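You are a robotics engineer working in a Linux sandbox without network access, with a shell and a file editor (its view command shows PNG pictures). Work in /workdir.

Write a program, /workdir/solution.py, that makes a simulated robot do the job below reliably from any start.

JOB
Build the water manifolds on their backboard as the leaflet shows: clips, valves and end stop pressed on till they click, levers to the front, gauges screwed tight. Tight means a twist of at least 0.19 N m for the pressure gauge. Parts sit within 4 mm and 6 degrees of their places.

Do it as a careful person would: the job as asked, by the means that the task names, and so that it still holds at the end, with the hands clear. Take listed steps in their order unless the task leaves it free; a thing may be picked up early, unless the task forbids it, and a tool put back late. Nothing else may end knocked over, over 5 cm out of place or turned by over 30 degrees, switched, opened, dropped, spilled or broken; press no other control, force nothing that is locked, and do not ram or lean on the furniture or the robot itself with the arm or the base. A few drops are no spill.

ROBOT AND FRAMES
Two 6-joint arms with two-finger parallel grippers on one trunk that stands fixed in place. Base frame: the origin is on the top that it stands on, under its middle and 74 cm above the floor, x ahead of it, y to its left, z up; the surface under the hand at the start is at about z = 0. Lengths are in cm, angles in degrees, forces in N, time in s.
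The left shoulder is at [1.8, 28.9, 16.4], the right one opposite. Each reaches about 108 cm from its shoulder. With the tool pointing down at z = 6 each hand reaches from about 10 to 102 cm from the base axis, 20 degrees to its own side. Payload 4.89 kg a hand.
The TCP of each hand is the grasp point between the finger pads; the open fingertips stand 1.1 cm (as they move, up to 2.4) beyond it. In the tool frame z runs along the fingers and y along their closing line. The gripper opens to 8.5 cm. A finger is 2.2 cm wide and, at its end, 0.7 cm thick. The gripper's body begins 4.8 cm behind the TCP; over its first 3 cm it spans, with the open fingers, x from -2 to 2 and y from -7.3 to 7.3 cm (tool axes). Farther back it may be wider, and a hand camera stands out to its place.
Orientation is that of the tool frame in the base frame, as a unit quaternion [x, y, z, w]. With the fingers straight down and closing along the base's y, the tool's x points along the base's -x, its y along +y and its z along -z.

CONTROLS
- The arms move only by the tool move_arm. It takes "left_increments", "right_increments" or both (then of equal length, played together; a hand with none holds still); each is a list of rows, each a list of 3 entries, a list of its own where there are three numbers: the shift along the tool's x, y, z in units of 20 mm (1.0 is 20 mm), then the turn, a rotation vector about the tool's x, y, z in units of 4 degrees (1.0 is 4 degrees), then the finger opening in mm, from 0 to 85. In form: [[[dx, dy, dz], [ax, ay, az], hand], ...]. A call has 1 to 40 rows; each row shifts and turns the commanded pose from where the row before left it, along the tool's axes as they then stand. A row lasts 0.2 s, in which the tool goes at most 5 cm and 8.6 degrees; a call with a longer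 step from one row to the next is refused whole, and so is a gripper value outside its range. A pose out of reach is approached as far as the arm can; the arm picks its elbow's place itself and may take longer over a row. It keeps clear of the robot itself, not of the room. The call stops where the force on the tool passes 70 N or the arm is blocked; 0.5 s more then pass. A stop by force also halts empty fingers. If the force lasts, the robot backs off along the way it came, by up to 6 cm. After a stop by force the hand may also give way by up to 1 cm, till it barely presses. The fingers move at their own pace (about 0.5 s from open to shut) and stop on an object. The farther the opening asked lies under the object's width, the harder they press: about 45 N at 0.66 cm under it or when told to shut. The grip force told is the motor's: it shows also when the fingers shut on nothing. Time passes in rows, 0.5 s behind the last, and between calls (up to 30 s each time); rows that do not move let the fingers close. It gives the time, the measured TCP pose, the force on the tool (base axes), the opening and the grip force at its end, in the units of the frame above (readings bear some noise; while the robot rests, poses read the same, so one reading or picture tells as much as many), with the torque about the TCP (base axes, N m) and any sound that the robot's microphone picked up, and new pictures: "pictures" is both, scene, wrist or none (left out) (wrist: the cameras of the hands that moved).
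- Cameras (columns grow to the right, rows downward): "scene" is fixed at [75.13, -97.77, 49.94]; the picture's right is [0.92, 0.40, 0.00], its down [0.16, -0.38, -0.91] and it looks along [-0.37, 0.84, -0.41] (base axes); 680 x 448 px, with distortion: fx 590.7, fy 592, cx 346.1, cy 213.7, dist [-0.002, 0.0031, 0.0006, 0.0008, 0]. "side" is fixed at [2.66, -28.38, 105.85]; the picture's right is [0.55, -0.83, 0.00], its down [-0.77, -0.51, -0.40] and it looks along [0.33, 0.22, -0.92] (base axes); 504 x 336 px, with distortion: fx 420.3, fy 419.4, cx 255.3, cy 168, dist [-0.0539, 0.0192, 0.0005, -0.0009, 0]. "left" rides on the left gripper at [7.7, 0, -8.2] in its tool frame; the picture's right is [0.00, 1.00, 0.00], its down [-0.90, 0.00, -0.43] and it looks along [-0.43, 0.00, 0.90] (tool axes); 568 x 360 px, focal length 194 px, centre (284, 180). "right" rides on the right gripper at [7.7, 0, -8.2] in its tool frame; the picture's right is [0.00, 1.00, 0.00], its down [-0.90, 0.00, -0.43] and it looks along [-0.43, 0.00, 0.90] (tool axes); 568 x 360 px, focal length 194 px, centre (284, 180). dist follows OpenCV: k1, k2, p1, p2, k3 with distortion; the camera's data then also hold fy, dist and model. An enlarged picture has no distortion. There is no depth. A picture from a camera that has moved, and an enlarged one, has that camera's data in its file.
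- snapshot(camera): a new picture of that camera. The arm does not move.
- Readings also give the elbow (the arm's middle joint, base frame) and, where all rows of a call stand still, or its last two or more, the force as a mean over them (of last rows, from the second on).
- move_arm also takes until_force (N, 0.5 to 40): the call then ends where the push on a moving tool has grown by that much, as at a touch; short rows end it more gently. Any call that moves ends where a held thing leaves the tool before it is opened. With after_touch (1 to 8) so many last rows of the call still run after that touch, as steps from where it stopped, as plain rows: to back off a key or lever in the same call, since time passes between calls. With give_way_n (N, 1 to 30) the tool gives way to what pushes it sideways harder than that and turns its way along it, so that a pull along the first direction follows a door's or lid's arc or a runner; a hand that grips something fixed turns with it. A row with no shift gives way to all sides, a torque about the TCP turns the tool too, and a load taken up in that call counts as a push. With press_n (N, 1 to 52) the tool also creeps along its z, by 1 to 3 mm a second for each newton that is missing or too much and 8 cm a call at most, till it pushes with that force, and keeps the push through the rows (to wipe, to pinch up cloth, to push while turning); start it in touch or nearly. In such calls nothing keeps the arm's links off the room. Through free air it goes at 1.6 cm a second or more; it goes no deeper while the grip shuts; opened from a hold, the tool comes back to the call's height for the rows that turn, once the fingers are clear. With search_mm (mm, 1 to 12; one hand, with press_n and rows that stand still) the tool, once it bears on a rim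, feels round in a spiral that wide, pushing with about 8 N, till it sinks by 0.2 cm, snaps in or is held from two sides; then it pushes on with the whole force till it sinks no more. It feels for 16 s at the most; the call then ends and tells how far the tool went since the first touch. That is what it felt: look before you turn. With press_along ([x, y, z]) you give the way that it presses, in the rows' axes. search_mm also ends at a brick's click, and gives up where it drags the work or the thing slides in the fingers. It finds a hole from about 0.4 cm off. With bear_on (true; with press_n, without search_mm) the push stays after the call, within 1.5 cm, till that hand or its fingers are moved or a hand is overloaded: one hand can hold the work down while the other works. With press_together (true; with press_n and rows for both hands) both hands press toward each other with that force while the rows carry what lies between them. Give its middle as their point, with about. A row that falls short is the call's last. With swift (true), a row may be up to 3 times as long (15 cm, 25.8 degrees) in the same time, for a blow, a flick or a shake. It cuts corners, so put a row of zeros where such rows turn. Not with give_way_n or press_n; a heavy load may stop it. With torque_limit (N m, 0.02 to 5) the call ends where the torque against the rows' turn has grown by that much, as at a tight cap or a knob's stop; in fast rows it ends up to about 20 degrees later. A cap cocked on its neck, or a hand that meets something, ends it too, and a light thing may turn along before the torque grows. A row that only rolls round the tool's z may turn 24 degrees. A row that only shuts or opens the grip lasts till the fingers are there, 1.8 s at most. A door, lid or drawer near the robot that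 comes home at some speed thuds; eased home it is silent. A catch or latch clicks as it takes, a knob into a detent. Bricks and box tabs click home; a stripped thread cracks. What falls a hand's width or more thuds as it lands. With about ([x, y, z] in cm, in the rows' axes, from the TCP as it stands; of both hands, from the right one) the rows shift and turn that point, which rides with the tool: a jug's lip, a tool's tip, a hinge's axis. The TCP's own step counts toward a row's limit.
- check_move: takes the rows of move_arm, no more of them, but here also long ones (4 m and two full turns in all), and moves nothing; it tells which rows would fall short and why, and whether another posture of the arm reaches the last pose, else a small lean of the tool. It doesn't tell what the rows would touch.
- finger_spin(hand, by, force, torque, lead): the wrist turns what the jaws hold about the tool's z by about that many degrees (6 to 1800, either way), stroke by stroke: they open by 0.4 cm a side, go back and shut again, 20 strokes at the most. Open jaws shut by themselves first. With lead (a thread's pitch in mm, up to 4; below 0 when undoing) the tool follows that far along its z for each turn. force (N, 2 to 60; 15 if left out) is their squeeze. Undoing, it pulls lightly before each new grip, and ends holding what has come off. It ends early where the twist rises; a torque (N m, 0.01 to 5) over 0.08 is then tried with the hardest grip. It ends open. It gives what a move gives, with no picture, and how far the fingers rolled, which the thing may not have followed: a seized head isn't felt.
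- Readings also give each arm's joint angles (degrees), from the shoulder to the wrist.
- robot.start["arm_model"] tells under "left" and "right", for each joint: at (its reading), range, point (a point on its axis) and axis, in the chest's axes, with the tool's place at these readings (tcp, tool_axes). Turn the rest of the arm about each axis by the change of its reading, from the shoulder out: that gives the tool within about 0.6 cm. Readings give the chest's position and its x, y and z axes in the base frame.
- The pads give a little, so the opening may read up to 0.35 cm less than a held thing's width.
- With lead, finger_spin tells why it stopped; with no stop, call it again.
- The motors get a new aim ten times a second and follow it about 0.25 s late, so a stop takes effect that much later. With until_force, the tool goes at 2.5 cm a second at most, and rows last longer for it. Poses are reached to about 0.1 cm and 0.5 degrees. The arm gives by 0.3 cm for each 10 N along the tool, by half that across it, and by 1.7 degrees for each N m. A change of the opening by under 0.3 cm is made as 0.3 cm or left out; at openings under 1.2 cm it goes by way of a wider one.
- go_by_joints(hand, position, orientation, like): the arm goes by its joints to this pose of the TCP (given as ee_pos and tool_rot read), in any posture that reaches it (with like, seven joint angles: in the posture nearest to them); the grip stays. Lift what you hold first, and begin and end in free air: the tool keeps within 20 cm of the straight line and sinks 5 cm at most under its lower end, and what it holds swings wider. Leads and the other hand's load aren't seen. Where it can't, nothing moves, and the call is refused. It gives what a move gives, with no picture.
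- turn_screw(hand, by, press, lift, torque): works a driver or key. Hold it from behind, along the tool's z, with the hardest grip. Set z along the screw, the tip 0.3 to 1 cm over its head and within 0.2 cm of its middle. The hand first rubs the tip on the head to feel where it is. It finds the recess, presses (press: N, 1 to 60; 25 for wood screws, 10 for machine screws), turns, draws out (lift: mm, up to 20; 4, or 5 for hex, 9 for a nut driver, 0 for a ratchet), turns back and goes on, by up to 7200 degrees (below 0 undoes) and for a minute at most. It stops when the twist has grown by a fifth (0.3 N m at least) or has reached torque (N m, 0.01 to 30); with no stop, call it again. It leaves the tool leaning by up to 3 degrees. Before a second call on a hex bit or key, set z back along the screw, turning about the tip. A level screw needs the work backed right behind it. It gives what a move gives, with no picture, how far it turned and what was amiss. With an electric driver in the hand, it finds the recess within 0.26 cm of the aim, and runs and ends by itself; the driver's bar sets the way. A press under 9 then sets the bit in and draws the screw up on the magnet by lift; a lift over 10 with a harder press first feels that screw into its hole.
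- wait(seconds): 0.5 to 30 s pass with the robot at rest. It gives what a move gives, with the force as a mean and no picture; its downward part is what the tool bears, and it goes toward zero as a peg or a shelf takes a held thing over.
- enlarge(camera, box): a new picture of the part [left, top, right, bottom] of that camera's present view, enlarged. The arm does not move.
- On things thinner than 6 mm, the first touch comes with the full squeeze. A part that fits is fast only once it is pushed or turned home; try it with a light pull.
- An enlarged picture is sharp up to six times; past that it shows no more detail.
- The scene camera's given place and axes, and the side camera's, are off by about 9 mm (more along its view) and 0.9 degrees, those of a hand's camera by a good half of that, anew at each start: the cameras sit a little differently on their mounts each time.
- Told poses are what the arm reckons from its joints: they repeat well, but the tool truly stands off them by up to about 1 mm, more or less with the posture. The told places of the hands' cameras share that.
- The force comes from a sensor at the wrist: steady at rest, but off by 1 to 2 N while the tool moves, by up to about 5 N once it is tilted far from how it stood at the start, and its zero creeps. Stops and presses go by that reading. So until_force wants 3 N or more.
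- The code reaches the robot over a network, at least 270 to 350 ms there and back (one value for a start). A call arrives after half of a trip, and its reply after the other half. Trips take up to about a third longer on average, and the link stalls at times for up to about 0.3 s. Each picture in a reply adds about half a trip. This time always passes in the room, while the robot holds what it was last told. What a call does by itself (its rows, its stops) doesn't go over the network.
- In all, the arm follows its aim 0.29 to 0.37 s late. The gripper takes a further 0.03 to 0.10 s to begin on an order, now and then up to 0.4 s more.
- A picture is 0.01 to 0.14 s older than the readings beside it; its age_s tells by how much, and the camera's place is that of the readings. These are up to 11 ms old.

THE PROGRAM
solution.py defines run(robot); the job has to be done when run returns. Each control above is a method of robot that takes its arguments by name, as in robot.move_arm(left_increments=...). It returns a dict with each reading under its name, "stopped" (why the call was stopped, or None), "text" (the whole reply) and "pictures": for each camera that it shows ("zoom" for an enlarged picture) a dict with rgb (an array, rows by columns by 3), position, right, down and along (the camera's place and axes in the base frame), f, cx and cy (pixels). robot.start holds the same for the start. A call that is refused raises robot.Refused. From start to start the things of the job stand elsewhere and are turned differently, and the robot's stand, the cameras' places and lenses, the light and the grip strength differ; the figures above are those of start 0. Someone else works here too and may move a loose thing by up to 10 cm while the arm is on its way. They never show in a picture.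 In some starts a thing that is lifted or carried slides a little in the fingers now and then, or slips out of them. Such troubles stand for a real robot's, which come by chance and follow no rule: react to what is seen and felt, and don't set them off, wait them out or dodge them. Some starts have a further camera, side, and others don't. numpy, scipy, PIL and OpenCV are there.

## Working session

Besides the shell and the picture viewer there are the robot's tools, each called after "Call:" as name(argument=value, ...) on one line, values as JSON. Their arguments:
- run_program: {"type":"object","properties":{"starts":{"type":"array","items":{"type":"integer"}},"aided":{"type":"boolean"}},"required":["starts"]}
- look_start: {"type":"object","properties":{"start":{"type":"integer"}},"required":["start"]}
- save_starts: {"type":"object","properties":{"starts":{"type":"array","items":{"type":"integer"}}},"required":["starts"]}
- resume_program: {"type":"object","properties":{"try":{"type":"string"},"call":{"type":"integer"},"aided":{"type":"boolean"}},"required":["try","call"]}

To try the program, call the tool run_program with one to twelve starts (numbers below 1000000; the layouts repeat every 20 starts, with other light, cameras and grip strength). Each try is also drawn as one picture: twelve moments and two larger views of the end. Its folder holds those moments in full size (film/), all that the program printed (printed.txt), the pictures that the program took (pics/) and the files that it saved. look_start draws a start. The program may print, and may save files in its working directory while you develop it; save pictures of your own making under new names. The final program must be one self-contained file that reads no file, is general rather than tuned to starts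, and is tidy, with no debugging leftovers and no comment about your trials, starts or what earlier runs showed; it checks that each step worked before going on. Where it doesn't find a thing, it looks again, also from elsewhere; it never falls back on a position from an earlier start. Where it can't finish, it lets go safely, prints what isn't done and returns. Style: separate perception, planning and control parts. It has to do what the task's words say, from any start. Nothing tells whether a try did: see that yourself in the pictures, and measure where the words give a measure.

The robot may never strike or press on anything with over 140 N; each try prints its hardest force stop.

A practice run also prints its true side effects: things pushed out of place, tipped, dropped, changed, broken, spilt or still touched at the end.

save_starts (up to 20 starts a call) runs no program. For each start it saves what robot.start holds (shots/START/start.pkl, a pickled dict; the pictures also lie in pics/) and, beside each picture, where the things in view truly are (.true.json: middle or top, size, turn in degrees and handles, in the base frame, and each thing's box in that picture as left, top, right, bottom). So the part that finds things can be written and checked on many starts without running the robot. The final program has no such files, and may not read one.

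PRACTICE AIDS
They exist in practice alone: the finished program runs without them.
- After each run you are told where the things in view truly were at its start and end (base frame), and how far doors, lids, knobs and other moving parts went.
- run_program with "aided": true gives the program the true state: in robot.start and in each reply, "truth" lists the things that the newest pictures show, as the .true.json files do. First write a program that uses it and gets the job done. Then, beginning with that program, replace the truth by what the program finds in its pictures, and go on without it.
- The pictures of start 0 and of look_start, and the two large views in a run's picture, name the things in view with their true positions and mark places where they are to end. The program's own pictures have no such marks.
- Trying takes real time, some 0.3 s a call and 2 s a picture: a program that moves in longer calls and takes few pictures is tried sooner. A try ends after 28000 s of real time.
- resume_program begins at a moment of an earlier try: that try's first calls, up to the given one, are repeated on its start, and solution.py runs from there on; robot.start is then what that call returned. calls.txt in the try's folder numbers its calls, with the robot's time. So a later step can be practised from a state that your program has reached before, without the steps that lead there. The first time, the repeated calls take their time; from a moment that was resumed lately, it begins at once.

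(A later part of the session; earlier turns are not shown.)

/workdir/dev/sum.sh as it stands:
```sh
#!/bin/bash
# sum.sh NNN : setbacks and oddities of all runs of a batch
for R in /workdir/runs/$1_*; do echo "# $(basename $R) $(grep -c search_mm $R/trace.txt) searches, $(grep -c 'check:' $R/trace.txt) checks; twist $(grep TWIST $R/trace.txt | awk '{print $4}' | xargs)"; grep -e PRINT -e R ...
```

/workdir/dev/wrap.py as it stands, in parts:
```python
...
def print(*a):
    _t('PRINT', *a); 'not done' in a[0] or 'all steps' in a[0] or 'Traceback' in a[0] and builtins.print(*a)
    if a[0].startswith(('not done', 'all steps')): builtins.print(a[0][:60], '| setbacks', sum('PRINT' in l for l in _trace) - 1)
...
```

```bash
cd /workdir && cat dev/src/00_head.py dev/src/10_models.py; python -m pyflakes dev/sol.py 2>&1 | head
```

```text
"""Builds the water manifold set on its backboard, in the order that the leaflet gives.

Parts of this file:
  geometry    poses and convex solids
  models      the shapes of the kit, the gripper and the fixed surroundings
  perception  finding things in the hand cameras' pictures and measuring their poses
  planning    arm kinematics, clearances, and the choice of grasps, views and paths
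  control     the robot's calls, wrapped as moves, grips and presses
  job         the steps of the leaflet, each checked before the next

Lengths are in cm, angles in degrees, forces in N.  A pose is a 4 x 4 matrix in the base frame.
"""
import itertools
from dataclasses import dataclass, field
from functools import cached_property, lru_cache

import cv2
import numpy as np
from scipy.spatial import ConvexHull, cKDTree
from scipy.spatial.distance import cdist
from scipy.spatial.transform import Rotation


# ======================================================================================
# Geometry
# ======================================================================================

X, Y, Z = np.eye(3)


def pose(position=(0, 0, 0), rotation=None):
    result = np.eye(4)
    result[:3, 3] = position
    if rotation is not None:
        result[:3, :3] = rotation
    return result


def shift(x=0.0, y=0.0, z=0.0):
    return pose((x, y, z))


def spin(vector):
    """The rotation matrix of a rotation vector in degrees."""
    return cv2.Rodrigues(np.radians(np.asarray(vector, float)))[0]


def turn(axis, angle):
    return pose(rotation=spin(axis * angle))


def rotation_vector(rotation):
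    return Rotation.from_matrix(rotation).as_rotvec(degrees=True)


def inverse(frame):
    return pose(-frame[:3, :3].T @ frame[:3, 3], frame[:3, :3].T)


def apply(frame, points):
    return np.asarray(points, float) @ frame[:3, :3].T + frame[:3, 3]


def unit(vectors):
    return vectors / np.maximum(np.linalg.norm(vectors, axis=-1, keepdims=True), 1e-9)


def heading(vector):
    return np.degrees(np.arctan2(vector[1], vector[0]))


def wrap(angle):
    return (angle + 180.0) % 360.0 - 180.0


def angle_between(a, b):
    return np.degrees(np.arccos(np.clip(unit(a) @ unit(b), -1.0, 1.0)))


def distance(a, b):
    """The distance between the origins of two poses."""
    return np.linalg.norm(a[:3, 3] - b[:3, 3])


def downward(position, yaw, pitch=0.0):
    """A tool pose with the fingers down and the camera's side toward the heading yaw."""
    return pose(position) @ turn(Z, yaw) @ turn(X, 180.0) @ turn(Y, pitch)


class Solid:
    """A convex piece of one material."""

    def __init__(self, material, points):
        points = np.asarray(points, float)
        hull = ConvexHull(points)
        self.material = material
        self.corners, self.triangles = points[hull.vertices], points[hull.simplices]
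        self.planes, face = np.unique(hull.equations.round(5) + 0.0, axis=0, return_inverse=True)
        edges = np.array([(*np.delete(hull.simplices[i], k), face[i], face[j])
                          for i, neighbours in enumerate(hull.neighbors)
                          for k, j in enumerate(neighbours) if i < j and face[i] != face[j]])
        self.edge_ends, self.edge_faces = points[edges[:, :2]], edges[:, 2:]
        self.low, self.high = self.corners.min(0), self.corners.max(0)
        self.centre = (self.low + self.high) / 2
        self.radius = np.linalg.norm(self.corners - self.centre, axis=1).max()

    def hit(self, eye, rays):
        """How far each unit ray goes from the eye till it enters the solid."""
        depth = np.full(len(rays), np.inf)
        offset = self.centre - eye
        near = np.flatnonzero(offset @ offset - (rays @ offset) ** 2 < self.radius ** 2)
        if len(near):
            slope = rays[near] @ self.planes[:, :3].T + 1e-12
            reach = -(self.planes[:, :3] @ eye + self.planes[:, 3]) / slope
            enter = np.where(slope < 0, reach, -np.inf).max(1)
            leave = np.where(slope > 0, reach, np.inf).min(1)
            depth[near] = np.where((enter < leave) & (enter > 0), enter, np.inf)
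        return depth

    def outline(self, eye, spacing):
        """Points on the silhouette as seen from the eye, with their outward normals."""
        facing = self.planes[:, :3] @ eye + self.planes[:, 3] > 0
        ends = self.edge_ends[facing[self.edge_faces[:, 0]] != facing[self.edge_faces[:, 1]]]
        start, along = ends[:, 0], ends[:, 1] - ends[:, 0]
        normals = unit(np.cross(along, start - eye))
        normals *= np.sign(np.sum(normals * (start - self.centre), axis=1))[:, None]
        lengths = np.linalg.norm(np.cross(along, unit(start - eye)), axis=1)
        total = np.cumsum(lengths)
        marks = np.arange(spacing / 2, total[-1] if len(total) else 0, spacing)
        edge = np.searchsorted(total, marks)
        share = (total[edge] - marks) / lengths[edge]
        return start[edge] + share[:, None] * along[edge], normals[edge]


def box(material, xs, ys, zs, bevel=0.0):
    corners = np.array(list(itertools.product(xs, ys, zs)), float)
    if bevel:
        inward = bevel * np.sign(corners.mean(0) - corners)
        steps = np.vstack([1 - np.eye(3), 0.3 + 0.7 * np.eye(3)])
        corners = np.vstack([corners + inward * step for step in steps])
    return Solid(material, corners)


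def lathe(material, profile, frame=np.eye(4), sides=20):
    """A body of revolution about the frame's z, from (radius, height) pairs."""
    angles = (np.arange(sides) + 0.5) * 2 * np.pi / sides
    rings = [(r * np.cos(a), r * np.sin(a), z) for r, z in profile for a in angles]
    return Solid(material, apply(frame, rings))


@lru_cache(maxsize=None)
def corners(shape):
    return np.vstack([solid.corners for solid in shape])


@lru_cache(maxsize=None)
def bounds(shape):
    """The middle and the radius of a ball round a shape, which is a tuple of solids."""
    points = corners(shape)
    centre = (points.min(0) + points.max(0)) / 2
    return centre, np.linalg.norm(points - centre, axis=1).max()


def cast(bodies, eye, rays):
    """The first solid of the (shape, pose) bodies that each ray meets: depth and material."""
    depth = np.full(len(rays), np.inf)
    material = np.full(len(rays), "", dtype="U8")
    for shape, frame in bodies:
        centre, radius = bounds(shape)
        offset = apply(frame, centre) - eye
        if not np.any(offset @ offset - (rays @ offset) ** 2 < radius ** 2):
            continue
        local_eye, local_rays = apply(inverse(frame), eye), rays @ frame[:3, :3]
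        for solid in shape:
            reach = solid.hit(local_eye, local_rays)
            nearer = reach < depth
            depth[nearer], material[nearer] = reach[nearer], solid.material
    return depth, material


@lru_cache(maxsize=None)
def skin(shape):
    """Points spread over the surface of a shape, more closely on small pieces."""
    points = [corners(shape)]
    for solid in shape:
        spacing = np.clip(np.median(solid.high - solid.low) / 14, 0.4, 1.5)
        for a, b, c in solid.triangles:
            count = int(np.ceil(max(map(np.linalg.norm, (a - b, b - c, c - a))) / spacing))
            s, t = np.triu_indices(count + 1)
            spread = a + np.outer(s, b - a) / count + np.outer(count - t, c - a) / count
            points.append(spread[np.unique((spread / spacing).round(), axis=0, return_index=True)[1]])
    points = np.vstack(points)
    return points[np.unique((points / 0.3).round(), axis=0, return_index=True)[1]]


@lru_cache(maxsize=None)
def core(shape, depth=0.35):
    """Points that lie about this deep under the surface of a shape."""
    halves = [(solid, (solid.high - solid.low) / 2) for solid in shape]
    return np.vstack([solid.centre + (skin((solid,)) - solid.centre) * (1 - depth / half)
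                      for solid, half in halves if half.min() > depth])


# ======================================================================================
# Models
# ======================================================================================

SLAB = 1.8                                   # thickness of the backboard and of the valve block
SADDLE_Y = {"red": 4.25, "blue": -4.25}      # the board's +y is its back, the inlets point to -x
SADDLE_X, SADDLE_Z, CLIP_Z = 13.5, 2.9, 6.0
STUB_X, PORT_X = (-9.0, -4.0, 1.0), 8.3
STUB_SEAT, PORT_SEAT = 3.6, 3.6              # above the manifold's underside
PEGS = tuple(itertools.product((-3.0, 3.0), (-6.0, 0.0, 6.0)))
OPEN_X = 5.0                                 # where a hand has most room between the two manifolds
WALL_Y = 36.0                                # the back of the bench, behind the board's middle
ANY_YAW = tuple(range(0, 360, 15))


@dataclass(frozen=True)
class Grip:
    """How a part is held from above to be mounted."""
    tips: tuple          # where the middle between the fingertips lies in the part's frame
    yaws: tuple          # the headings that the camera's side of the hand may take in that frame
    width: float


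@dataclass(frozen=True, eq=False)
class Kind:
    """A sort of thing: its shape, how it shows in a picture, how it rests and how it is held."""
    name: str
    shape: tuple
    anchor: tuple                # a point in a piece that is seen from above, and its colours
    grain: float                 # the step of the search for it
    rests: tuple = (np.eye(4),)  # its poses at rest on a level top, upright first
    tumbles: tuple = ()          # the ways in which it may be turned when it has fallen on other things
    round: bool = False
    tube: bool = False           # whether it is a manifold
    lookalikes: tuple = ()       # turns in its own frame that leave its silhouette much the same
    grips: tuple = ()            # the best first
    handles: tuple = ()          # points about which it can be pinched however it lies; the last is for tight places
    girth: float = 0.0           # how far it may stand out from a handle to either finger


@dataclass(eq=False)
class Thing:
    kind: Kind
    pose: np.ndarray
    score: float = 1.0

    @property
    def body(self):
        return self.kind.shape, self.pose

    @property
    def centre(self):
        return apply(self.pose, bounds(self.kind.shape)[0])

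    @property
    def radius(self):
        return bounds(self.kind.shape)[1]

    @property
    def lean(self):
        return angle_between(self.pose[:3, 2], Z)


def depth_in(thing, points):
    """How deep each point lies in a thing; below zero it is outside."""
    local = apply(inverse(thing.pose), points)
    return np.max([-(local @ solid.planes[:, :3].T + solid.planes[:, 3]).max(1) for solid in thing.kind.shape], axis=0)


def resting(shape, *turns):
    """The poses in which the shape, turned in these ways, just touches the plane z = 0."""
    return tuple(shift(z=-apply(way, corners(shape))[:, 2].min()) @ way for way in (np.eye(4), *turns))


def tumbling(tilt_axis, tilts, roll_axis=Z, rolls=(0,)):
    return tuple(turn(tilt_axis, tilt) @ turn(roll_axis, roll) for tilt in tilts for roll in rolls)


def board_kind():
    shape = [box("wood", (-19, 19), (-8.5, 8.5), (0, SLAB)),
             box("blue", (-3.5, 3.5), (-8.2, -6.4), (SLAB, SLAB + 0.02)),
             box("red", (-3.5, 3.5), (6.4, 8.2), (SLAB, SLAB + 0.02))]
    for x in (-SADDLE_X, SADDLE_X):
        xs = (x - 1, x + 1)
        shape += [box("black", xs, (-7.4, 7.4), (SLAB, 3.2)), box("black", xs, (-2.75, 2.75), (3.2, 4.43))]
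        for side in (-1, 1):
            section = ((5.7, 3.2), (5.7, 5.5), (6.0, 5.95), (7.4, 5.95), (7.4, 3.2))
            shape += [Solid("black", [(end, side * y, z) for end in xs for y, z in section]),
                      lathe("black", ((0.43, 5.95), (0.43, 7.0), (0.3, 7.2)), shift(x, side * 6.55), 10)]
    return Kind("backboard", tuple(shape), ((0, -7.3, SLAB), ("blue",)), 0.6)


def manifold_kind(name, colour):
    inlet = shift(z=1.7) @ turn(Y, -90)
    shape = [box("white", (-14.6, 14.6), (-1.4, 1.4), (0.3, 3.1), 0.1),
             box(colour, (-16.3, -14.6), (-1.7, 1.7), (0, 3.4), 0.3),
             box(colour, (14.6, 16.3), (-1.7, 1.7), (0, 3.4), 0.3),
             box(colour, (-11, 11), (-1.42, -1.4), (1.2, 2.2)),
             box(colour, (2.9, 6.3), (-0.8, 0.8), (3.1, 3.12)),
             lathe("brass", ((1.35, 16.3), (1.35, 17.2)), inlet, 6),
             lathe("brass", ((1.05, 17.2), (1.05, 18.6)), inlet, 12),
             lathe("brass", ((1.17, 3.1), (1.17, 3.5)), shift(PORT_X), 6),
             lathe("brass", ((0.57, 3.5), (0.57, 4.85)), shift(PORT_X), 12)]
    for x in STUB_X:
        shape += [lathe("brass", ((1.17, 3.1), (1.17, 3.55)), shift(x), 6),
                  lathe("copper", ((0.8, 3.55), (0.8, 5.3), (0.68, 5.5)), shift(x), 14)]
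    shape = tuple(shape)
    return Kind(name, shape, ((15.45, 0, 1.7), (colour,)), 0.5, resting(shape, turn(X, 90), turn(X, -90)),
                tumbling(Y, (0, -8, 8), X, range(0, 360, 30)), tube=True, lookalikes=(turn(Z, 180),),
                grips=tuple(Grip((-1.5, 0, z), (0, 180), 2.8) for z in (1.0, 2.1)),
                handles=((-1.5, 0, 1.7), (1.0, 0, 4.8), (-4.0, 0, 4.8), (-6.5, 0, 1.7), (3.8, 0, 1.7)), girth=1.9)


def clip_kind():
    shape = (box("white", (-1, 1), (-7.4, 7.4), (0, 0.8)),
             box("white", (-0.69, 0.69), (-2.45, 2.45), (0.8, 2.2), 0.1),
             *(lathe("black", ((0.46, -0.01), (0.46, 0.81)), shift(y=y), 12) for y in (-6.55, 6.55)))
    return Kind("clip", shape, ((0, 0, 0.8), ("white",)), 0.4, resting(shape, turn(Y, 90), turn(Y, 180)),
                tumbling(X, (0, -12, 12, -26, 26), Y, range(0, 360, 45)), lookalikes=(shift(z=0.8) @ turn(Y, 180),),
                grips=(Grip((0, 0, 0.92), (90, -90), 1.35), Grip((0, 0, 0.92), (0, 180), 4.9)),
                handles=((0, 0, 1.8), *((0, y, 0.4) for y in (4, -4, 6.4, -6.4, 0))), girth=2.6)


def valve_kind(colour):
    shape = (lathe("brass", ((1.24, 0), (1.24, 5.7), (1.05, 6.0))),
             lathe(colour, ((0.79, 6.0), (0.79, 8.3), (0.72, 8.4))),
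             lathe("black", ((0.58, 8.4), (0.58, 8.41)), sides=14),
             lathe("brass", ((0.5, 1.1), (0.5, 1.77)), shift(z=3.1) @ turn(X, 90), 8),
             box(colour, (-0.62, 0.62), (-2.12, -1.77), (2.5, 7.05), 0.06))
    lying = [turn(X, 90) @ turn(Z, roll) for roll in (72, -72)]
    return Kind(colour + " valve", shape, ((0, 0, 7.4), (colour,)), 0.3, resting(shape, *lying),
                (np.eye(4), *tumbling(X, (25, 50, 70, 90, 110, 130), Z, range(0, 360, 45))),
                grips=(Grip((0, 0, 6.1), (-90,), 1.55), Grip((0, 0, 6.1), (90,), 1.55)),
                handles=tuple((0, 0, z) for z in (4.0, 3.4, 4.6, 5.2, 1.1, 8.3)), girth=2.4)


def stop_kind():
    shape = (lathe("brass", ((1.15, 0.25), (1.24, 0.35), (1.24, 2.85), (1.12, 3.0))),
             lathe("groove", ((1.245, 1.98), (1.245, 2.18))),
             lathe("collar", ((1.1, 0), (1.1, 0.25))),
             lathe("bore", ((0.8, -0.01), (0.8, 0)), sides=14))
    return Kind("end stop", shape, ((0, 0, 1.5), ("brass",)), 0.35, resting(shape, turn(X, 90), turn(X, 180)),
                tumbling(X, range(0, 181, 20)), round=True, lookalikes=(shift(z=3) @ turn(X, 180),),
                grips=tuple(Grip((0, 0, z), ANY_YAW, 2.5) for z in (1.0, 2.0)),
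                handles=((0, 0, 1.5),), girth=2.0)


def gauge_kind():
    shape = (lathe("brass", ((1.12, 0), (1.21, 0.1), (1.21, 1.75)), sides=16),
             lathe("bore", ((0.6, -0.01), (0.6, 0)), sides=14),
             lathe("brass", ((0.8, 1.75), (0.8, 2.1)), sides=12),
             lathe("black", ((2.0, 2.1), (2.2, 2.3), (2.2, 4.1)), sides=28),
             lathe("white", ((2.23, 4.1), (2.23, 4.22)), sides=28))
    return Kind("gauge", shape, ((0, 0, 3.6), ("white", "black")), 0.4,
                resting(shape, turn(X, 90), turn(X, 66), turn(X, 180)), tumbling(X, range(0, 181, 20)),
                round=True, grips=(Grip((0, 0, 2.6), ANY_YAW, 4.4),),
                handles=((0, 0, 3.1), (0, 0, 2.1), (0, 0, 0.7)), girth=3.1)


def block_kind():
    shape = (box("wood", (-6.25, 6.25), (-9, 9), (0, SLAB)),
             *(lathe("peg", ((0.62, SLAB), (0.62, 2.8)), shift(x, y), 10) for x, y in PEGS))
    return Kind("valve block", shape, ((0, 0, SLAB), ()), 0.5)


def leaflet_kind():
    sections = {"white": ((-9.65, 0), (5.0, 26.5), (5.1, 26.4), (-9.5, 0)),
                "card": ((-9.4, 0), (5.1, 26.2), (5.2, 26.2), (9.65, 0))}
    shape = tuple(Solid(material, [(x, y, z) for x in (-21, 21) for y, z in section])
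                  for material, section in sections.items())
    return Kind("leaflet", shape, ((0, -4.1, 10), ("white",)), 1.5)


BOARD, BLOCK, LEAFLET = board_kind(), block_kind(), leaflet_kind()
MANIFOLD = {"red": manifold_kind("hot manifold", "red"), "blue": manifold_kind("cold manifold", "blue")}
VALVE = {colour: valve_kind(colour) for colour in ("red", "blue")}
CLIP, STOP, GAUGE = clip_kind(), stop_kind(), gauge_kind()
KIT = {MANIFOLD["red"]: 1, MANIFOLD["blue"]: 1, VALVE["red"]: 2, VALVE["blue"]: 3, CLIP: 2, GAUGE: 2, STOP: 1}

TRUNK = (lathe("robot", ((5.2, 0), (5.2, 9))), box("robot", (-12, 7.5), (-3.0, 3.0), (8.5, 12)),
         box("robot", (-14, 2.6), (-2.6, 2.6), (12, 70)),
         *(lathe("robot", ((8.0, 0), (6.5, 10), (6.5, 24)), shift(6, y)) for y in (-42, 42)))
JOINT = (lathe("robot", ((4.5, -7.5), (8.0, -3.5), (8.0, 3.5), (4.5, 7.5)), sides=8),)


def tip_reach(opening):
    """How far the fingertips stand beyond the TCP: they swing on links as the gripper shuts."""
    return np.sqrt(5.715 ** 2 - (opening / 2 - 0.55) ** 2) - 3.255


def finger_boxes(opening):
    """The pads, their backs and the links as (xs, ys, zs) spans in the tool frame."""
    gap, tip = opening / 2, tip_reach(opening)
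    finger = ((1.1, 0.7, 3.75, 0.0), (0.8, 1.3, 4.4, 0.5), (1.4, 3.4, 7.5, 4.3))
    return [((-x, x), sorted((side * gap, side * (gap + y))), (tip - back, tip - front))
            for side in (-1, 1) for x, y, back, front in finger]


def palm_box(opening):
    half = max(6.3, opening / 2 + 3.4)
    return (-2, 2), (-half, half), (-10, -4.8)


def hand_boxes(opening, camera):
    """Boxes round the whole hand with its wrist, its plug and its camera."""
    return np.array([*finger_boxes(opening), palm_box(opening), ((-4, 4), (-4, 4), (-30, -9.7)),
                     ((-5.5, 0), (-1.8, 1.8), (-13, -8.0)),
                     ((0, camera[0] + 2.4), (-1.5, 1.5), (-14, camera[2] + 0.3))])


@lru_cache(maxsize=None)
def gripper_shape(opening):
    """What a hand's camera sees of its own gripper."""
    return tuple(box("gripper", *spans) for spans in (*finger_boxes(opening), palm_box(opening)))
python3.13: No module named pyflakes
```

```bash
cd /workdir && python - <<'EOF'
import ast,re,collections
src=open('dev/sol.py').read(); t=ast.parse(src)
defs=set()
for n in ast.walk(t):
    if isinstance(n,(ast.FunctionDef,ast.ClassDef)): defs.add(n.name)
for n in t.body:
    if isinstance(n,ast.Assign):
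        for x in ast.walk(n):
            if isinstance(x,ast.Name) and isinstance(x.ctx,ast.Store): defs.add(x.id)
    if isinstance(n,(ast.Import,ast.ImportFrom)): defs|={a.asname or a.name for a in n.names}
print('once only:',[d for d in defs if len(re.findall(r'\b'+d+r'\b',src))<2])
for f in ast.walk(t):
    if isinstance(f,ast.FunctionDef):
        st={x.id for x in ast.walk(f) if isinstance(x,ast.Name) and isinstance(x.ctx,ast.Store)}|{a.arg for a in f.args.args}
        ld={x.id for x in ast.walk(f) if isinstance(x,ast.Name) and isinstance(x.ctx,ast.Load)}
        u=st-ld-{'_','self'}
        if u: print(f.name,u)
EOF
```

```text
once only: ['__len__', 'run', '__getitem__']
```

Call:
run_program(starts=[220,221,222,223,224,225,226,227,228,229])

```text
start 220: the program ran to its end; ended at 1234 s after 574 calls; force stops 0; side effects: none; picture: runs/042_start220/film.png
truly, at the start (base frame, cm): hot manifold middle [28.6, -19.3, 2.8], turned -53.0 degrees; cold manifold middle [17.7, -24.8, 2.8], turned -41.0 degrees; saddle clip middle [49.2, -29.8, 1.1], turned -53.0 degrees; saddle clip middle [67.3, -24.0, 1.1], turned -29.0 degrees; ball valve middle [14.1, 11.2, 6.0], turned -24.0 degrees; ball valve middle [22.0, 14.3, 6.0], turned -24.0 degrees; ball valve middle [18.9, 22.2, 6.0], turned -24.0 degrees; ball valve middle [19.6, 8.8, 6.0], turned -24.0 degrees; ball valve middle [24.4, 19.8, 6.0], turned -24.0 degrees; end stop middle [16.7, 17.1, 3.3], turned -24.0 degrees; pressure gauge middle [52.0, -44.4, 2.1], turned -71.0 degrees; pressure gauge middle [74.7, -37.7, 2.1], turned -164.0 degrees; manifold leaflet middle [56.1, 2.2, 13.3], turned -47.0 degrees; valve block middle [19.4, 15.9, 1.4], turned -24.0 degrees
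truly, at the end (base frame, cm): hot manifold middle [40.8, -7.2, 5.7], turned -45.0 degrees; cold manifold middle [34.6, -13.0, 5.7], turned -45.0 degrees; saddle clip middle [29.0, -1.4, 7.1], turned -45.0 degrees; saddle clip middle [48.1, -20.5, 7.1], turned -45.0 degrees; ball valve middle [32.3, -11.4, 10.7], turned -45.0 degrees; ball valve middle [28.8, -7.8, 10.7], turned -45.0 degrees; ball valve middle [35.8, -14.9, 10.7], turned -45.0 degrees; ball valve middle [34.9, -2.1, 10.7], turned -45.0 degrees; ball valve middle [38.5, -5.6, 10.7], turned -45.0 degrees; end stop middle [42.3, -8.8, 8.0], turned 0.0 degrees; pressure gauge middle [47.5, -14.0, 8.6], turned -12.0 degrees; pressure gauge middle [41.3, -19.8, 8.6], turned -125.0 degrees; manifold leaflet middle [56.1, 2.2, 13.3], turned -47.0 degrees; valve block middle [19.4, 15.9, 1.4], turned -24.0 degrees
all steps done and checked | setbacks 0
cpu 99s views 110

start 221: the program ran to its end; ended at 1263 s after 573 calls; force stops 0; side effects: none; picture: runs/042_start221/film.png
truly, at the start (base frame, cm): hot manifold middle [29.9, -19.7, 2.8], turned -53.0 degrees; cold manifold middle [18.1, -25.5, 2.8], turned -50.0 degrees; saddle clip middle [55.3, -32.1, 1.1], turned -50.0 degrees; saddle clip middle [63.7, -35.9, 1.1], turned -52.0 degrees; ball valve middle [7.5, 7.3, 6.0], turned -43.0 degrees; ball valve middle [16.0, 7.6, 6.0], turned -43.0 degrees; ball valve middle [15.7, 16.1, 6.0], turned -43.0 degrees; ball valve middle [11.9, 3.2, 6.0], turned -43.0 degrees; ball valve middle [20.1, 12.0, 6.0], turned -43.0 degrees; end stop middle [10.2, 13.1, 3.3], turned 53.0 degrees; pressure gauge middle [61.3, -49.9, 2.1], turned -179.0 degrees; pressure gauge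 middle [77.6, -26.8, 2.1], turned -48.0 degrees; manifold leaflet middle [57.1, 1.7, 13.3], turned -41.0 degrees; valve block middle [14.1, 10.0, 1.4], turned -43.0 degrees
truly, at the end (base frame, cm): hot manifold middle [40.7, -7.1, 5.7], turned -45.0 degrees; cold manifold middle [34.8, -13.2, 5.7], turned -45.0 degrees; saddle clip middle [29.0, -1.4, 7.1], turned -45.0 degrees; saddle clip middle [48.1, -20.5, 7.1], turned -45.0 degrees; ball valve middle [32.5, -11.5, 10.7], turned -44.0 degrees; ball valve middle [28.9, -8.0, 10.7], turned -45.0 degrees; ball valve middle [36.0, -15.1, 10.7], turned -45.0 degrees; ball valve middle [38.4, -5.4, 10.7], turned -45.0 degrees; ball valve middle [34.9, -1.9, 10.7], turned -45.0 degrees; end stop middle [42.2, -8.7, 8.0], turned 136.0 degrees; pressure gauge middle [41.4, -19.9, 8.6], turned -138.0 degrees; pressure gauge middle [47.4, -13.8, 8.6], turned -24.0 degrees; manifold leaflet middle [57.1, 1.7, 13.3], turned -41.0 degrees; valve block middle [14.1, 10.0, 1.4], turned -43.0 degrees
all steps done and checked | setbacks 0
cpu 133s views 110

start 222: the program ran to its end; ended at 1675 s after 713 calls; force stops 0; side effects: none; picture: runs/042_start222/film.png
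truly, at the start (base frame, cm): hot manifold middle [28.7, 19.8, 2.8], turned -133.0 degrees; cold manifold middle [20.6, 26.5, 2.8], turned -146.0 degrees; saddle clip middle [20.4, -8.8, 1.1], turned -126.0 degrees; saddle clip middle [26.4, -7.0, 1.1], turned -138.0 degrees; ball valve middle [55.7, 46.7, 6.0], turned -164.0 degrees; ball valve middle [51.6, 39.2, 6.0], turned -164.0 degrees; ball valve middle [59.1, 35.1, 6.0], turned -164.0 degrees; ball valve middle [47.5, 44.7, 2.9], turned 173.0 degrees; ball valve middle [53.3, 33.5, 6.0], turned -164.0 degrees; end stop middle [57.5, 40.5, 3.3], turned -164.0 degrees; pressure gauge middle [-0.8, -10.9, 2.1], turned -168.0 degrees; pressure gauge middle [6.2, -14.9, 2.1], turned -135.0 degrees; manifold leaflet middle [56.6, 2.2, 13.3], turned -134.0 degrees; valve block middle [54.6, 39.6, 1.4], turned -164.0 degrees
truly, at the end (base frame, cm): hot manifold middle [42.4, 8.8, 5.7], turned -135.0 degrees; cold manifold middle [36.4, 14.8, 5.7], turned -135.0 degrees; saddle clip middle [29.0, 1.4, 7.1], turned 45.0 degrees; saddle clip middle [48.1, 20.5, 7.1], turned -135.0 degrees; ball valve middle [34.5, 13.6, 10.7], turned -136.0 degrees; ball valve middle [41.6, 20.6, 10.7], turned -135.0 degrees; ball valve middle [38.1, 17.1, 10.8], turned -136.0 degrees; ball valve middle [44.1, 11.1, 10.7], turned -134.0 degrees; ball valve middle [47.6, 14.6, 10.7], turned -135.0 degrees; end stop middle [40.9, 7.3, 8.0], turned -129.0 degrees; pressure gauge middle [29.7, 8.1, 8.6], turned 93.0 degrees; pressure gauge middle [35.7, 2.1, 8.6], turned -156.0 degrees; manifold leaflet middle [56.6, 2.2, 13.3], turned -134.0 degrees; valve block middle [54.6, 39.6, 1.4], turned -164.0 degrees
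all steps done and checked | setbacks 0
cpu 293s views 129

start 223: the program ran to its end; ended at 1314 s after 609 calls; force stops 0; side effects: none; picture: runs/042_start223/film.png
truly, at the start (base frame, cm): hot manifold middle [27.5, -0.9, 2.8], turned -83.0 degrees; cold manifold middle [16.1, 13.3, 2.8], turned -96.0 degrees; saddle clip middle [33.4, -22.7, 1.1], turned -88.0 degrees; saddle clip middle [37.0, -30.4, 1.1], turned -105.0 degrees; ball valve middle [29.2, 37.7, 6.0], turned -60.0 degrees; ball valve middle [35.0, 37.7, 2.9], turned 103.0 degrees; ball valve middle [39.6, 43.6, 6.0], turned -60.0 degrees; ball valve middle [32.1, 32.5, 6.0], turned -60.0 degrees; ball valve middle [42.6, 38.4, 6.0], turned -60.0 degrees; end stop middle [34.8, 40.9, 3.3], turned -60.0 degrees; pressure gauge middle [24.1, -31.3, 2.1], turned -75.0 degrees; pressure gauge middle [31.0, -38.7, 2.1], turned -58.0 degrees; manifold leaflet middle [60.1, -4.1, 13.3], turned -98.0 degrees; valve block middle [36.3, 38.3, 1.4], turned -60.0 degrees
truly, at the end (base frame, cm): hot manifold middle [43.8, 6.2, 5.7], turned -90.0 degrees; cold manifold middle [35.2, 6.1, 5.7], turned -90.0 degrees; saddle clip middle [39.5, 18.5, 7.1], turned -90.0 degrees; saddle clip middle [39.5, -8.5, 7.1], turned -90.0 degrees; ball valve middle [34.8, 13.9, 10.7], turned -91.0 degrees; ball valve middle [34.8, 3.9, 10.7], turned -91.0 degrees; ball valve middle [34.8, 8.9, 10.7], turned -90.0 degrees; ball valve middle [43.4, 14.0, 10.7], turned -91.0 degrees; ball valve middle [43.3, 9.0, 10.7], turned -90.0 degrees; end stop middle [43.7, 4.0, 8.0], turned 177.0 degrees; pressure gauge middle [43.7, -3.3, 8.6], turned -32.0 degrees; pressure gauge middle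 [35.2, -3.4, 8.6], turned 36.0 degrees; manifold leaflet middle [60.1, -4.1, 13.3], turned -98.0 degrees
all steps done and checked | setbacks 0
cpu 116s views 115

start 224: the program ran to its end; ended at 1179 s after 566 calls; force stops 1, the hardest at 70 N; side effects: none; picture: runs/042_start224/film.png
truly, at the start (base frame, cm): hot manifold middle [29.2, -16.4, 2.8], turned -45.0 degrees; cold manifold middle [17.2, -17.0, 2.8], turned -45.0 degrees; saddle clip middle [45.4, -34.0, 1.1], turned -70.0 degrees; saddle clip middle [59.0, -34.3, 1.1], turned -63.0 degrees; ball valve middle [10.9, 11.8, 6.0], turned -51.0 degrees; ball valve middle [19.4, 10.9, 6.0], turned -51.0 degrees; ball valve middle [20.2, 19.4, 6.0], turned -51.0 degrees; ball valve middle [14.8, 7.1, 6.0], turned -51.0 degrees; ball valve middle [24.0, 14.8, 6.0], turned -51.0 degrees; end stop middle [15.9, 15.9, 3.3], turned -51.0 degrees; pressure gauge middle [48.5, -43.4, 2.1], turned -15.0 degrees; pressure gauge middle [64.0, -48.1, 2.1], turned 33.0 degrees; manifold leaflet middle [54.0, 2.2, 13.3], turned -49.0 degrees; valve block middle [17.8, 13.5, 1.4], turned -51.0 degrees
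truly, at the end (base frame, cm): hot manifold middle [40.7, -7.2, 5.7], turned -45.0 degrees; cold manifold middle [34.6, -13.0, 5.7], turned -45.0 degrees; saddle clip middle [29.0, -1.4, 7.1], turned -45.0 degrees; saddle clip middle [48.1, -20.5, 7.1], turned -45.0 degrees; ball valve middle [32.3, -11.3, 10.7], turned -45.0 degrees; ball valve middle [28.8, -7.8, 10.7], turned -45.0 degrees; ball valve middle [35.8, -14.9, 10.7], turned -45.0 degrees; ball valve middle [38.4, -5.6, 10.7], turned -45.0 degrees; ball valve middle [34.9, -2.0, 10.7], turned -45.0 degrees; end stop middle [42.3, -8.8, 8.0], turned -75.0 degrees; pressure gauge middle [47.5, -13.9, 8.6], turned 25.0 degrees; pressure gauge middle [41.3, -19.7, 8.6], turned 66.0 degrees; manifold leaflet middle [54.0, 2.2, 13.3], turned -49.0 degrees; valve block middle [17.8, 13.6, 1.4], turned -51.0 degrees
all steps done and checked | setbacks 0
cpu 106s views 110

start 225: the program ran to its end; ended at 1268 s after 571 calls; force stops 0; side effects: none; picture: runs/042_start225/film.png
truly, at the start (base frame, cm): hot manifold middle [23.8, -17.4, 2.8], turned -47.0 degrees; cold manifold middle [15.3, -21.2, 2.8], turned -39.0 degrees; saddle clip middle [50.5, -32.3, 1.1], turned -19.0 degrees; saddle clip middle [63.7, -37.0, 1.1], turned -17.0 degrees; ball valve middle [8.1, 16.4, 6.0], turned -73.0 degrees; ball valve middle [15.5, 12.4, 6.0], turned -73.0 degrees; ball valve middle [19.6, 19.8, 6.0], turned -73.0 degrees; ball valve middle [9.8, 10.6, 6.0], turned -73.0 degrees; ball valve middle [21.3, 14.1, 6.0], turned -73.0 degrees; end stop middle [14.3, 18.2, 3.3], turned -73.0 degrees; pressure gauge middle [50.8, -43.4, 2.1], turned -39.0 degrees; pressure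 gauge middle [71.0, -28.7, 2.1], turned -54.0 degrees; manifold leaflet middle [52.9, 6.7, 13.3], turned -43.0 degrees; valve block middle [15.1, 15.4, 1.4], turned -73.0 degrees
truly, at the end (base frame, cm): hot manifold middle [40.7, -7.1, 5.7], turned -45.0 degrees; cold manifold middle [34.7, -13.1, 5.7], turned -45.0 degrees; saddle clip middle [29.0, -1.4, 7.1], turned -45.0 degrees; saddle clip middle [48.1, -20.5, 7.1], turned -45.0 degrees; ball valve middle [35.9, -15.0, 10.7], turned -45.0 degrees; ball valve middle [28.8, -7.9, 10.8], turned -45.0 degrees; ball valve middle [32.4, -11.4, 10.7], turned -44.0 degrees; ball valve middle [38.4, -5.4, 10.7], turned -45.0 degrees; ball valve middle [34.9, -1.9, 10.7], turned -45.0 degrees; end stop middle [42.2, -8.6, 8.0], turned -96.0 degrees; pressure gauge middle [41.3, -19.8, 8.6], turned 9.0 degrees; pressure gauge middle [47.4, -13.8, 8.6], turned -25.0 degrees; manifold leaflet middle [52.9, 6.7, 13.3], turned -43.0 degrees; valve block middle [15.1, 15.4, 1.4], turned -73.0 degrees
all steps done and checked | setbacks 0
cpu 121s views 110

start 226: the program ran to its end; ended at 1276 s after 596 calls; force stops 0; side effects: none; picture: runs/042_start226/film.png
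truly, at the start (base frame, cm): hot manifold middle [32.8, -20.5, 2.8], turned -45.0 degrees; cold manifold middle [23.7, -31.2, 2.8], turned -37.0 degrees; saddle clip middle [52.5, -33.9, 1.1], turned -50.0 degrees; saddle clip middle [58.3, -41.4, 1.1], turned -55.0 degrees; ball valve middle [8.3, 8.7, 6.0], turned -69.0 degrees; ball valve middle [16.1, 5.3, 6.0], turned -69.0 degrees; ball valve middle [19.5, 13.0, 6.0], turned -69.0 degrees; ball valve middle [10.5, 3.1, 6.0], turned -69.0 degrees; ball valve middle [21.6, 7.4, 6.0], turned -69.0 degrees; end stop middle [14.3, 11.0, 3.3], turned -69.0 degrees; pressure gauge middle [44.4, -43.4, 2.1], turned -32.0 degrees; pressure gauge middle [68.8, -27.9, 2.1], turned -53.0 degrees; manifold leaflet middle [55.6, 0.1, 13.3], turned -49.0 degrees
truly, at the end (base frame, cm): hot manifold middle [40.6, -7.0, 5.7], turned -45.0 degrees; cold manifold middle [34.6, -13.1, 5.7], turned -45.0 degrees; saddle clip middle [29.0, -1.4, 7.1], turned -45.0 degrees; saddle clip middle [48.1, -20.5, 7.1], turned -45.0 degrees; ball valve middle [35.9, -14.9, 10.7], turned -45.0 degrees; ball valve middle [28.8, -7.8, 10.7], turned -45.0 degrees; ball valve middle [32.3, -11.4, 10.7], turned -45.0 degrees; ball valve middle [38.3, -5.3, 10.7], turned -45.0 degrees; ball valve middle [34.8, -1.8, 10.7], turned -45.0 degrees; end stop middle [42.1, -8.6, 8.0], turned -87.0 degrees; pressure gauge middle [41.3, -19.8, 8.6], turned 15.0 degrees; pressure gauge middle [47.3, -13.7, 8.6], turned -30.0 degrees; manifold leaflet middle [55.6, 0.1, 13.3], turned -49.0 degrees; valve block middle [15.4, 8.2, 1.4], turned -69.0 degrees
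all steps done and checked | setbacks 0
cpu 110s views 114

start 227: the program ran to its end; ended at 1625 s after 745 calls; force stops 0; side effects: none; picture: runs/042_start227/film.png
truly, at the start (base frame, cm): hot manifold middle [26.8, 4.6, 2.8], turned -86.0 degrees; cold manifold middle [14.3, 4.9, 2.8], turned -83.0 degrees; saddle clip middle [29.5, -16.9, 1.1], turned -84.0 degrees; saddle clip middle [36.2, -30.4, 1.1], turned -108.0 degrees; ball valve middle [25.5, 40.8, 6.0], turned -98.0 degrees; ball valve middle [30.6, 34.0, 6.0], turned -98.0 degrees; ball valve middle [37.4, 39.1, 6.0], turned -98.0 degrees; ball valve middle [24.7, 34.8, 6.0], turned -98.0 degrees; ball valve middle [36.5, 33.2, 6.0], turned -98.0 degrees; end stop middle [31.9, 39.9, 3.3], turned -98.0 degrees; pressure gauge middle [24.7, -27.1, 2.1], turned -80.0 degrees; pressure gauge middle [55.1, -30.6, 2.1], turned -80.0 degrees; manifold leaflet middle [61.4, 0.5, 13.3], turned -94.0 degrees; valve block middle [31.5, 36.9, 1.4], turned -98.0 degrees
truly, at the end (base frame, cm): hot manifold middle [43.7, 6.1, 5.7], turned -90.0 degrees; cold manifold middle [35.2, 6.1, 5.7], turned -90.0 degrees; saddle clip middle [39.5, 18.5, 7.1], turned -90.0 degrees; saddle clip middle [39.5, -8.5, 7.1], turned -90.0 degrees; ball valve middle [34.7, 3.9, 10.7], turned -91.0 degrees; ball valve middle [34.8, 13.9, 10.7], turned -90.0 degrees; ball valve middle [34.7, 8.9, 10.7], turned -90.0 degrees; ball valve middle [43.3, 13.9, 10.7], turned -90.0 degrees; ball valve middle [43.3, 8.9, 10.7], turned -90.0 degrees; end stop middle [43.7, 3.9, 8.0], turned 149.0 degrees; pressure gauge middle [35.2, -3.4, 8.6], turned -12.0 degrees; pressure gauge middle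 [43.7, -3.4, 8.6], turned -18.0 degrees; manifold leaflet middle [61.4, 0.5, 13.3], turned -94.0 degrees
all steps done and checked | setbacks 2
cpu 223s views 142

start 228: the program ran to its end; ended at 1400 s after 607 calls; force stops 0; side effects: none; picture: runs/042_start228/film.png
truly, at the start (base frame, cm): hot manifold middle [29.8, -20.2, 2.8], turned -48.0 degrees; cold manifold middle [15.0, -20.9, 2.8], turned 140.0 degrees; saddle clip middle [52.1, -32.8, 1.1], turned -50.0 degrees; saddle clip middle [59.1, -34.2, 1.1], turned -31.0 degrees; ball valve middle [8.6, 10.0, 6.0], turned -41.0 degrees; ball valve middle [17.1, 10.6, 6.0], turned -41.0 degrees; ball valve middle [16.0, 16.8, 2.9], turned 54.0 degrees; ball valve middle [13.1, 6.1, 6.0], turned -41.0 degrees; ball valve middle [21.0, 15.1, 6.0], turned -41.0 degrees; end stop middle [12.9, 14.9, 3.3], turned -41.0 degrees; pressure gauge middle [51.3, -43.9, 2.1], turned -29.0 degrees; pressure gauge middle [74.0, -32.0, 2.1], turned -25.0 degrees; manifold leaflet middle [62.0, -4.3, 13.3], turned -41.0 degrees
truly, at the end (base frame, cm): hot manifold middle [40.8, -7.2, 5.7], turned -45.0 degrees; cold manifold middle [34.7, -13.1, 5.7], turned -45.0 degrees; saddle clip middle [29.0, -1.4, 7.1], turned -45.0 degrees; saddle clip middle [48.1, -20.5, 7.1], turned -45.0 degrees; ball valve middle [32.4, -11.4, 10.7], turned -45.0 degrees; ball valve middle [28.9, -7.9, 10.7], turned -45.0 degrees; ball valve middle [35.9, -15.0, 10.7], turned -46.0 degrees; ball valve middle [38.5, -5.5, 10.7], turned -45.0 degrees; ball valve middle [35.0, -1.9, 10.7], turned -44.0 degrees; end stop middle [42.3, -8.7, 8.0], turned 35.0 degrees; pressure gauge middle [47.4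, -13.9, 8.6], turned 9.0 degrees; pressure gauge middle [41.4, -19.9, 8.6], turned 2.0 degrees; manifold leaflet middle [62.0, -4.3, 13.3], turned -41.0 degrees; valve block middle [15.1, 12.9, 1.4], turned -41.0 degrees
all steps done and checked | setbacks 0
cpu 198s views 115

start 229: the program ran to its end; ended at 1361 s after 651 calls; force stops 0; side effects: none; picture: runs/042_start229/film.png
truly, at the start (base frame, cm): hot manifold middle [27.5, 11.2, 2.8], turned -90.0 degrees; cold manifold middle [19.1, -1.7, 2.8], turned -100.0 degrees; saddle clip middle [38.5, -18.6, 1.1], turned -120.0 degrees; saddle clip middle [34.5, -30.2, 1.1], turned -82.0 degrees; ball valve middle [32.7, 43.3, 6.0], turned -85.0 degrees; ball valve middle [39.2, 37.9, 6.0], turned -85.0 degrees; ball valve middle [44.7, 44.4, 6.0], turned -85.0 degrees; ball valve middle [33.3, 37.3, 6.0], turned -85.0 degrees; ball valve middle [45.2, 38.4, 6.0], turned -85.0 degrees; end stop middle [39.2, 43.9, 3.3], turned -85.0 degrees; pressure gauge middle [20.9, -26.0, 2.1], turned 83.0 degrees; pressure gauge middle [51.5, -31.9, 2.1], turned -166.0 degrees; manifold leaflet middle [62.2, -2.0, 13.3], turned -92.0 degrees; valve block middle [39.4, 40.9, 1.4], turned -85.0 degrees
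truly, at the end (base frame, cm): hot manifold middle [43.8, 6.2, 5.7], turned -90.0 degrees; cold manifold middle [35.3, 6.0, 5.7], turned -90.0 degrees; saddle clip middle [39.5, 18.5, 7.1], turned -90.0 degrees; saddle clip middle [39.5, -8.5, 7.1], turned -90.0 degrees; ball valve middle [34.8, 8.8, 10.7], turned -90.0 degrees; ball valve middle [34.9, 13.8, 10.7], turned -90.0 degrees; ball valve middle [34.8, 3.8, 10.7], turned -90.0 degrees; ball valve middle [43.3, 9.0, 10.7], turned -90.0 degrees; ball valve middle [43.3, 14.0, 10.7], turned -89.0 degrees; end stop middle [43.7, 4.0, 8.0], turned 164.0 degrees; pressure gauge middle [35.2, -3.5, 8.6], turned 114.0 degrees; pressure gauge middle [43.7, -3.3, 8.6], turned -116.0 degrees; manifold leaflet middle [62.2, -2.0, 13.3], turned -92.0 degrees
all steps done and checked | setbacks 2
cpu 123s views 115
```

```bash
cd /workdir; W=150 dev/sum.sh 042 | grep -v REVIEW; grep -c " pop" runs/042*/trace.txt | xargs; grep -h -B5 -A2 "70 N" runs/042_start224/trace.txt | cut -c1-200; grep -B7 -A2 "PRINT [^a]" runs/042_start229/trace.txt | grep -v -e park -e known | cut -c1-170
```

```text
# 042_start220 0 searches, 0 checks; twist 
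# 042_start221 0 searches, 0 checks; twist 
# 042_start222 0 searches, 42 checks; twist 
# 042_start223 0 searches, 0 checks; twist 
# 042_start224 0 searches, 0 checks; twist 
# 042_start225 0 searches, 2 checks; twist 
# 042_start226 0 searches, 1 checks; twist 
# 042_start227 1 searches, 10 checks; twist 
[351 626s] PRINT red valve on outlet 1: the red valve slipped out of the fingers
[440 855s] PRINT red valve on outlet 2: the red valve slipped out of the fingers
# 042_start228 2 searches, 2 checks; twist 
# 042_start229 1 searches, 38 checks; twist 
[585 1128s] PRINT gauge on the cold manifold: the fingers didn't shut on the gauge
[596 1144s] PRINT gauge on the cold manifold: the gauge isn't where it was
runs/042_start220/trace.txt:0 runs/042_start221/trace.txt:0 runs/042_start222/trace.txt:0 runs/042_start223/trace.txt:0 runs/042_start224/trace.txt:0 runs/042_start225/trace.txt:0 runs/042_start226/trace.txt:0 runs/042_start227/trace.txt:0 runs/042_start228/trace.txt:0 runs/042_start229/trace.txt:0
[425 722s]   slip v84 d [-0.   -0.   -0.03] rot [-0.  0. -0.] s0 0.83 nominal [ 32.41 -11.45  15.14] []
[425 722s]  carried; tool [ 32.7  -11.16  15.13]
[426 728s]    move_a l {'until_force': 6} p [32.68, -11.15, 16.33] F [-0.2, 0.3, -1.3] M [-0.05, 0.0, -0.02] w 1.54  stopped in row 25 (lef 
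[427 731s]    move_a l {'press_n': 22} p [32.72, -11.16, 15.6] F [-2.5, 1.6, 19.4] M [0.12, 0.11, -0.01] w 1.54   
[428 734s]    move_a l {'press_n': 32} p [32.71, -11.21, 15.33] F [-3.5, 3.0, 28.5] M [0.23, 0.2, -0.01] w 1.54   
[429 736s]    move_a l {'press_n': 41} p [32.66, -11.17, 14.49] F [-0.2, -0.2, 0.9] M [0.06, 0.09, -0.02] w 1.54 snap stopped in row 6 (left hand): the force on the tool passed its limit at 70 N (the 
[440 748s]  seat v86 [ 0.08 -0.01  0.    0.73] 0.8 [] ideal [ 32.39 -11.47  10.71]
[440 748s] == attempt blue valve on outlet 3
[561 1065s]    check: right (row 7: the arm would meet the robot's body; short by 1.1 cm and 0.0 d
[562 1065s]    check: right (row 7: the arm would meet the robot's body; short by 1.1 cm and 0.0 d
[563 1065s]    check: right (row 7: the arm would meet the robot's body; short by 1.1 cm and 0.0 d
[575 1107s]  scan left v102 [ 21. -26.   2.] 28 loose 1
[575 1107s]  inspect gauge c=[ 20.83 -26.11   2.12] yaw=8.1 lean=0.0 s=0.88 []
[582 1123s]    move_a l {'until_force': 7} p [20.87, -26.08, 4.85] F [-0.6, 0.3, -0.4] M [-0.04, -0.08, 0.06] w 5.83   
[585 1128s] PRINT gauge on the cold manifold: the fingers didn't shut on the gauge
[586 1130s] == attempt gauge on the cold manifold
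[596 1144s]  scan left v105 [ 21. -26.   2.] 28 loose 1
[596 1144s] PRINT gauge on the cold manifold: the gauge isn't where it was
[597 1148s] == attempt gauge on the cold manifold
```

```bash
cd /workdir && grep -e PRINT -e put_down -e "inspect" -e picked -e DRAG runs/042_start227/trace.txt | cut -c1-150 | head -40; for r in runs/04[12]*; do echo $(basename $r) snaps $(grep -o snap $r/trace.txt | wc -l) tight $(grep -c "rose to the torque" $r/trace.txt) home $(grep -c "press_n': 30" $r/trace.txt) p51 $(grep -c "press_n': 51" $r/trace.txt) crack $(grep -c crack $r/trace.txt) thud $(grep -c thud $r/trace.txt); done
```

```text
[113 211s]  inspect hot manifold c=[26.79  4.51  2.75] yaw=-86.0 lean=0.0 s=0.67 []
[122 232s]  picked v27 left d [-0.05  0.01  0.05] s 0.91 w 2.81/2.80 open 4.2 cost 0.2 hdg 94 tilt 0 []
[148 271s]  inspect cold manifold c=[14.32  4.78  2.75] yaw=-82.6 lean=0.0 s=0.71 []
[157 289s]  picked v34 left d [-0.03 -0.    0.04] s 0.88 w 2.81/2.80 open 4.2 cost 0.3 hdg 97 tilt 0 []
[186 335s]  inspect clip c=[ 29.52 -16.94   1.11] yaw=96.0 lean=0.0 s=0.90 []
[195 351s]  picked v41 right d [ 0.09 -0.   -0.08] s 0.99 w 1.29/1.35 open 2.8 cost 0.3 hdg -174 tilt 0 []
[223 398s]  inspect clip c=[ 36.27 -30.49   1.1 ] yaw=72.2 lean=0.0 s=0.92 []
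[232 414s]  picked v48 right d [ 0.12 -0.01 -0.08] s 0.99 w 1.29/1.35 open 2.8 cost 0.3 hdg 162 tilt 0 []
[340 607s]  inspect red valve c=[36.59 33.16  6.  ] yaw=-98.3 lean=0.0 s=0.86 []
[349 623s]  picked v73 left d [0.03 0.   0.01] s 0.83 w 1.52/1.55 open 3.0 cost 0.3 hdg 172 tilt 0 []
[351 626s] PRINT red valve on outlet 1: the red valve slipped out of the fingers
[379 684s]  inspect red valve c=[24.7  34.85  6.01] yaw=-97.5 lean=0.0 s=0.86 []
[388 714s]  picked v80 left d [ 0.01 -0.   -0.1 ] s 0.84 w 1.52/1.55 open 3.0 cost 2.3 hdg -8 tilt 0 []
[418 778s]  inspect red valve c=[38.16 26.45  1.13] yaw=110.4 lean=91.4 s=0.80 []
[432 831s]  picked v87 left d [ 0.18 -0.07 -0.17] s 0.73 w 1.58/1.57 open 2.1 cost 4.5 hdg 15 tilt 30 []
[438 851s]  put_down red valve c=[ 39.51 -27.05   4.21] yaw=-108.0 lean=0.0 s=1.00 tilt 61
[440 855s] PRINT red valve on outlet 2: the red valve slipped out of the fingers
[460 895s]  inspect red valve c=[ 39.53 -27.31   4.21] yaw=-106.8 lean=0.0 s=0.81 []
[469 911s]  picked v94 right d [ 0.05 -0.02 -0.13] s 0.81 w 1.52/1.55 open 3.0 cost 0.2 hdg 163 tilt 0 []
[503 970s]  inspect end stop c=[31.95 39.98  3.3 ] yaw=-5.0 lean=0.0 s=0.86 []
[512 991s]  picked v101 left d [-0.04 -0.01  0.06] s 0.95 w 2.48/2.50 open 3.9 cost 0.4 hdg -140 tilt 0 []
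[539 1040s]  inspect blue valve c=[30.67 34.05  6.  ] yaw=-98.5 lean=0.0 s=0.79 []
[548 1057s]  picked v108 left d [ 0.04 -0.   -0.  ] s 0.77 w 1.52/1.55 open 3.0 cost 0.3 hdg 172 tilt 0 []
[578 1106s]  inspect blue valve c=[37.43 39.16  6.01] yaw=-98.6 lean=0.0 s=0.81 []
[587 1123s]  picked v115 left d [ 0.04 -0.   -0.03] s 0.80 w 1.52/1.55 open 3.0 cost 0.3 hdg 172 tilt 0 []
[621 1172s]  inspect blue valve c=[25.53 40.84  6.  ] yaw=-97.9 lean=0.0 s=0.85 []
[630 1193s]  picked v122 left d [ 0.02 -0.01 -0.05] s 0.78 w 1.52/1.55 open 3.0 cost 2.2 hdg -8 tilt 0 []
[663 1260s]  inspect gauge c=[ 55.09 -30.67   2.12] yaw=-18.4 lean=0.0 s=0.88 []
[672 1277s]  picked v129 right d [ 0.19  0.01 -0.3 ] s 0.76 w 4.39/4.40 open 5.8 cost 0.1 hdg 177 tilt 0 []
[702 1438s]  inspect gauge c=[ 24.69 -27.16   2.12] yaw=-1.2 lean=0.0 s=0.94 []
[712 1456s]  picked v136 right d [ 0.19  0.01 -0.32] s 0.75 w 4.36/4.40 open 5.8 cost 0.5 hdg 179 tilt 0 []
[745 1625s] PRINT all steps done and checked
041_start210 snaps 8 tight 2 home 0 p51 0 crack 0 thud 0
041_start211 snaps 8 tight 2 home 0 p51 0 crack 0 thud 0
041_start212 snaps 8 tight 2 home 0 p51 0 crack 0 thud 0
041_start213 snaps 8 tight 2 home 0 p51 0 crack 0 thud 0
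041_start214 snaps 8 tight 2 home 0 p51 0 crack 0 thud 0
041_start215 snaps 8 tight 2 home 0 p51 0 crack 0 thud 0
041_start216 snaps 8 tight 2 home 0 p51 0 crack 0 thud 0
041_start217 snaps 8 tight 2 home 0 p51 0 crack 0 thud 0
041_start218 snaps 8 tight 2 home 0 p51 0 crack 0 thud 0
041_start219 snaps 8 tight 2 home 0 p51 0 crack 0 thud 0
042_start220 snaps 8 tight 2 home 0 p51 0 crack 0 thud 0
042_start221 snaps 8 tight 2 home 0 p51 0 crack 0 thud 0
042_start222 snaps 8 tight 2 home 0 p51 0 crack 0 thud 0
042_start223 snaps 8 tight 2 home 0 p51 0 crack 0 thud 0
042_start224 snaps 8 tight 2 home 0 p51 0 crack 0 thud 0
042_start225 snaps 8 tight 2 home 0 p51 0 crack 0 thud 0
042_start226 snaps 8 tight 2 home 0 p51 0 crack 0 thud 0
042_start227 snaps 8 tight 2 home 0 p51 0 crack 0 thud 0
042_start228 snaps 8 tight 2 home 0 p51 0 crack 0 thud 0
042_start229 snaps 8 tight 2 home 0 p51 0 crack 0 thud 0
```

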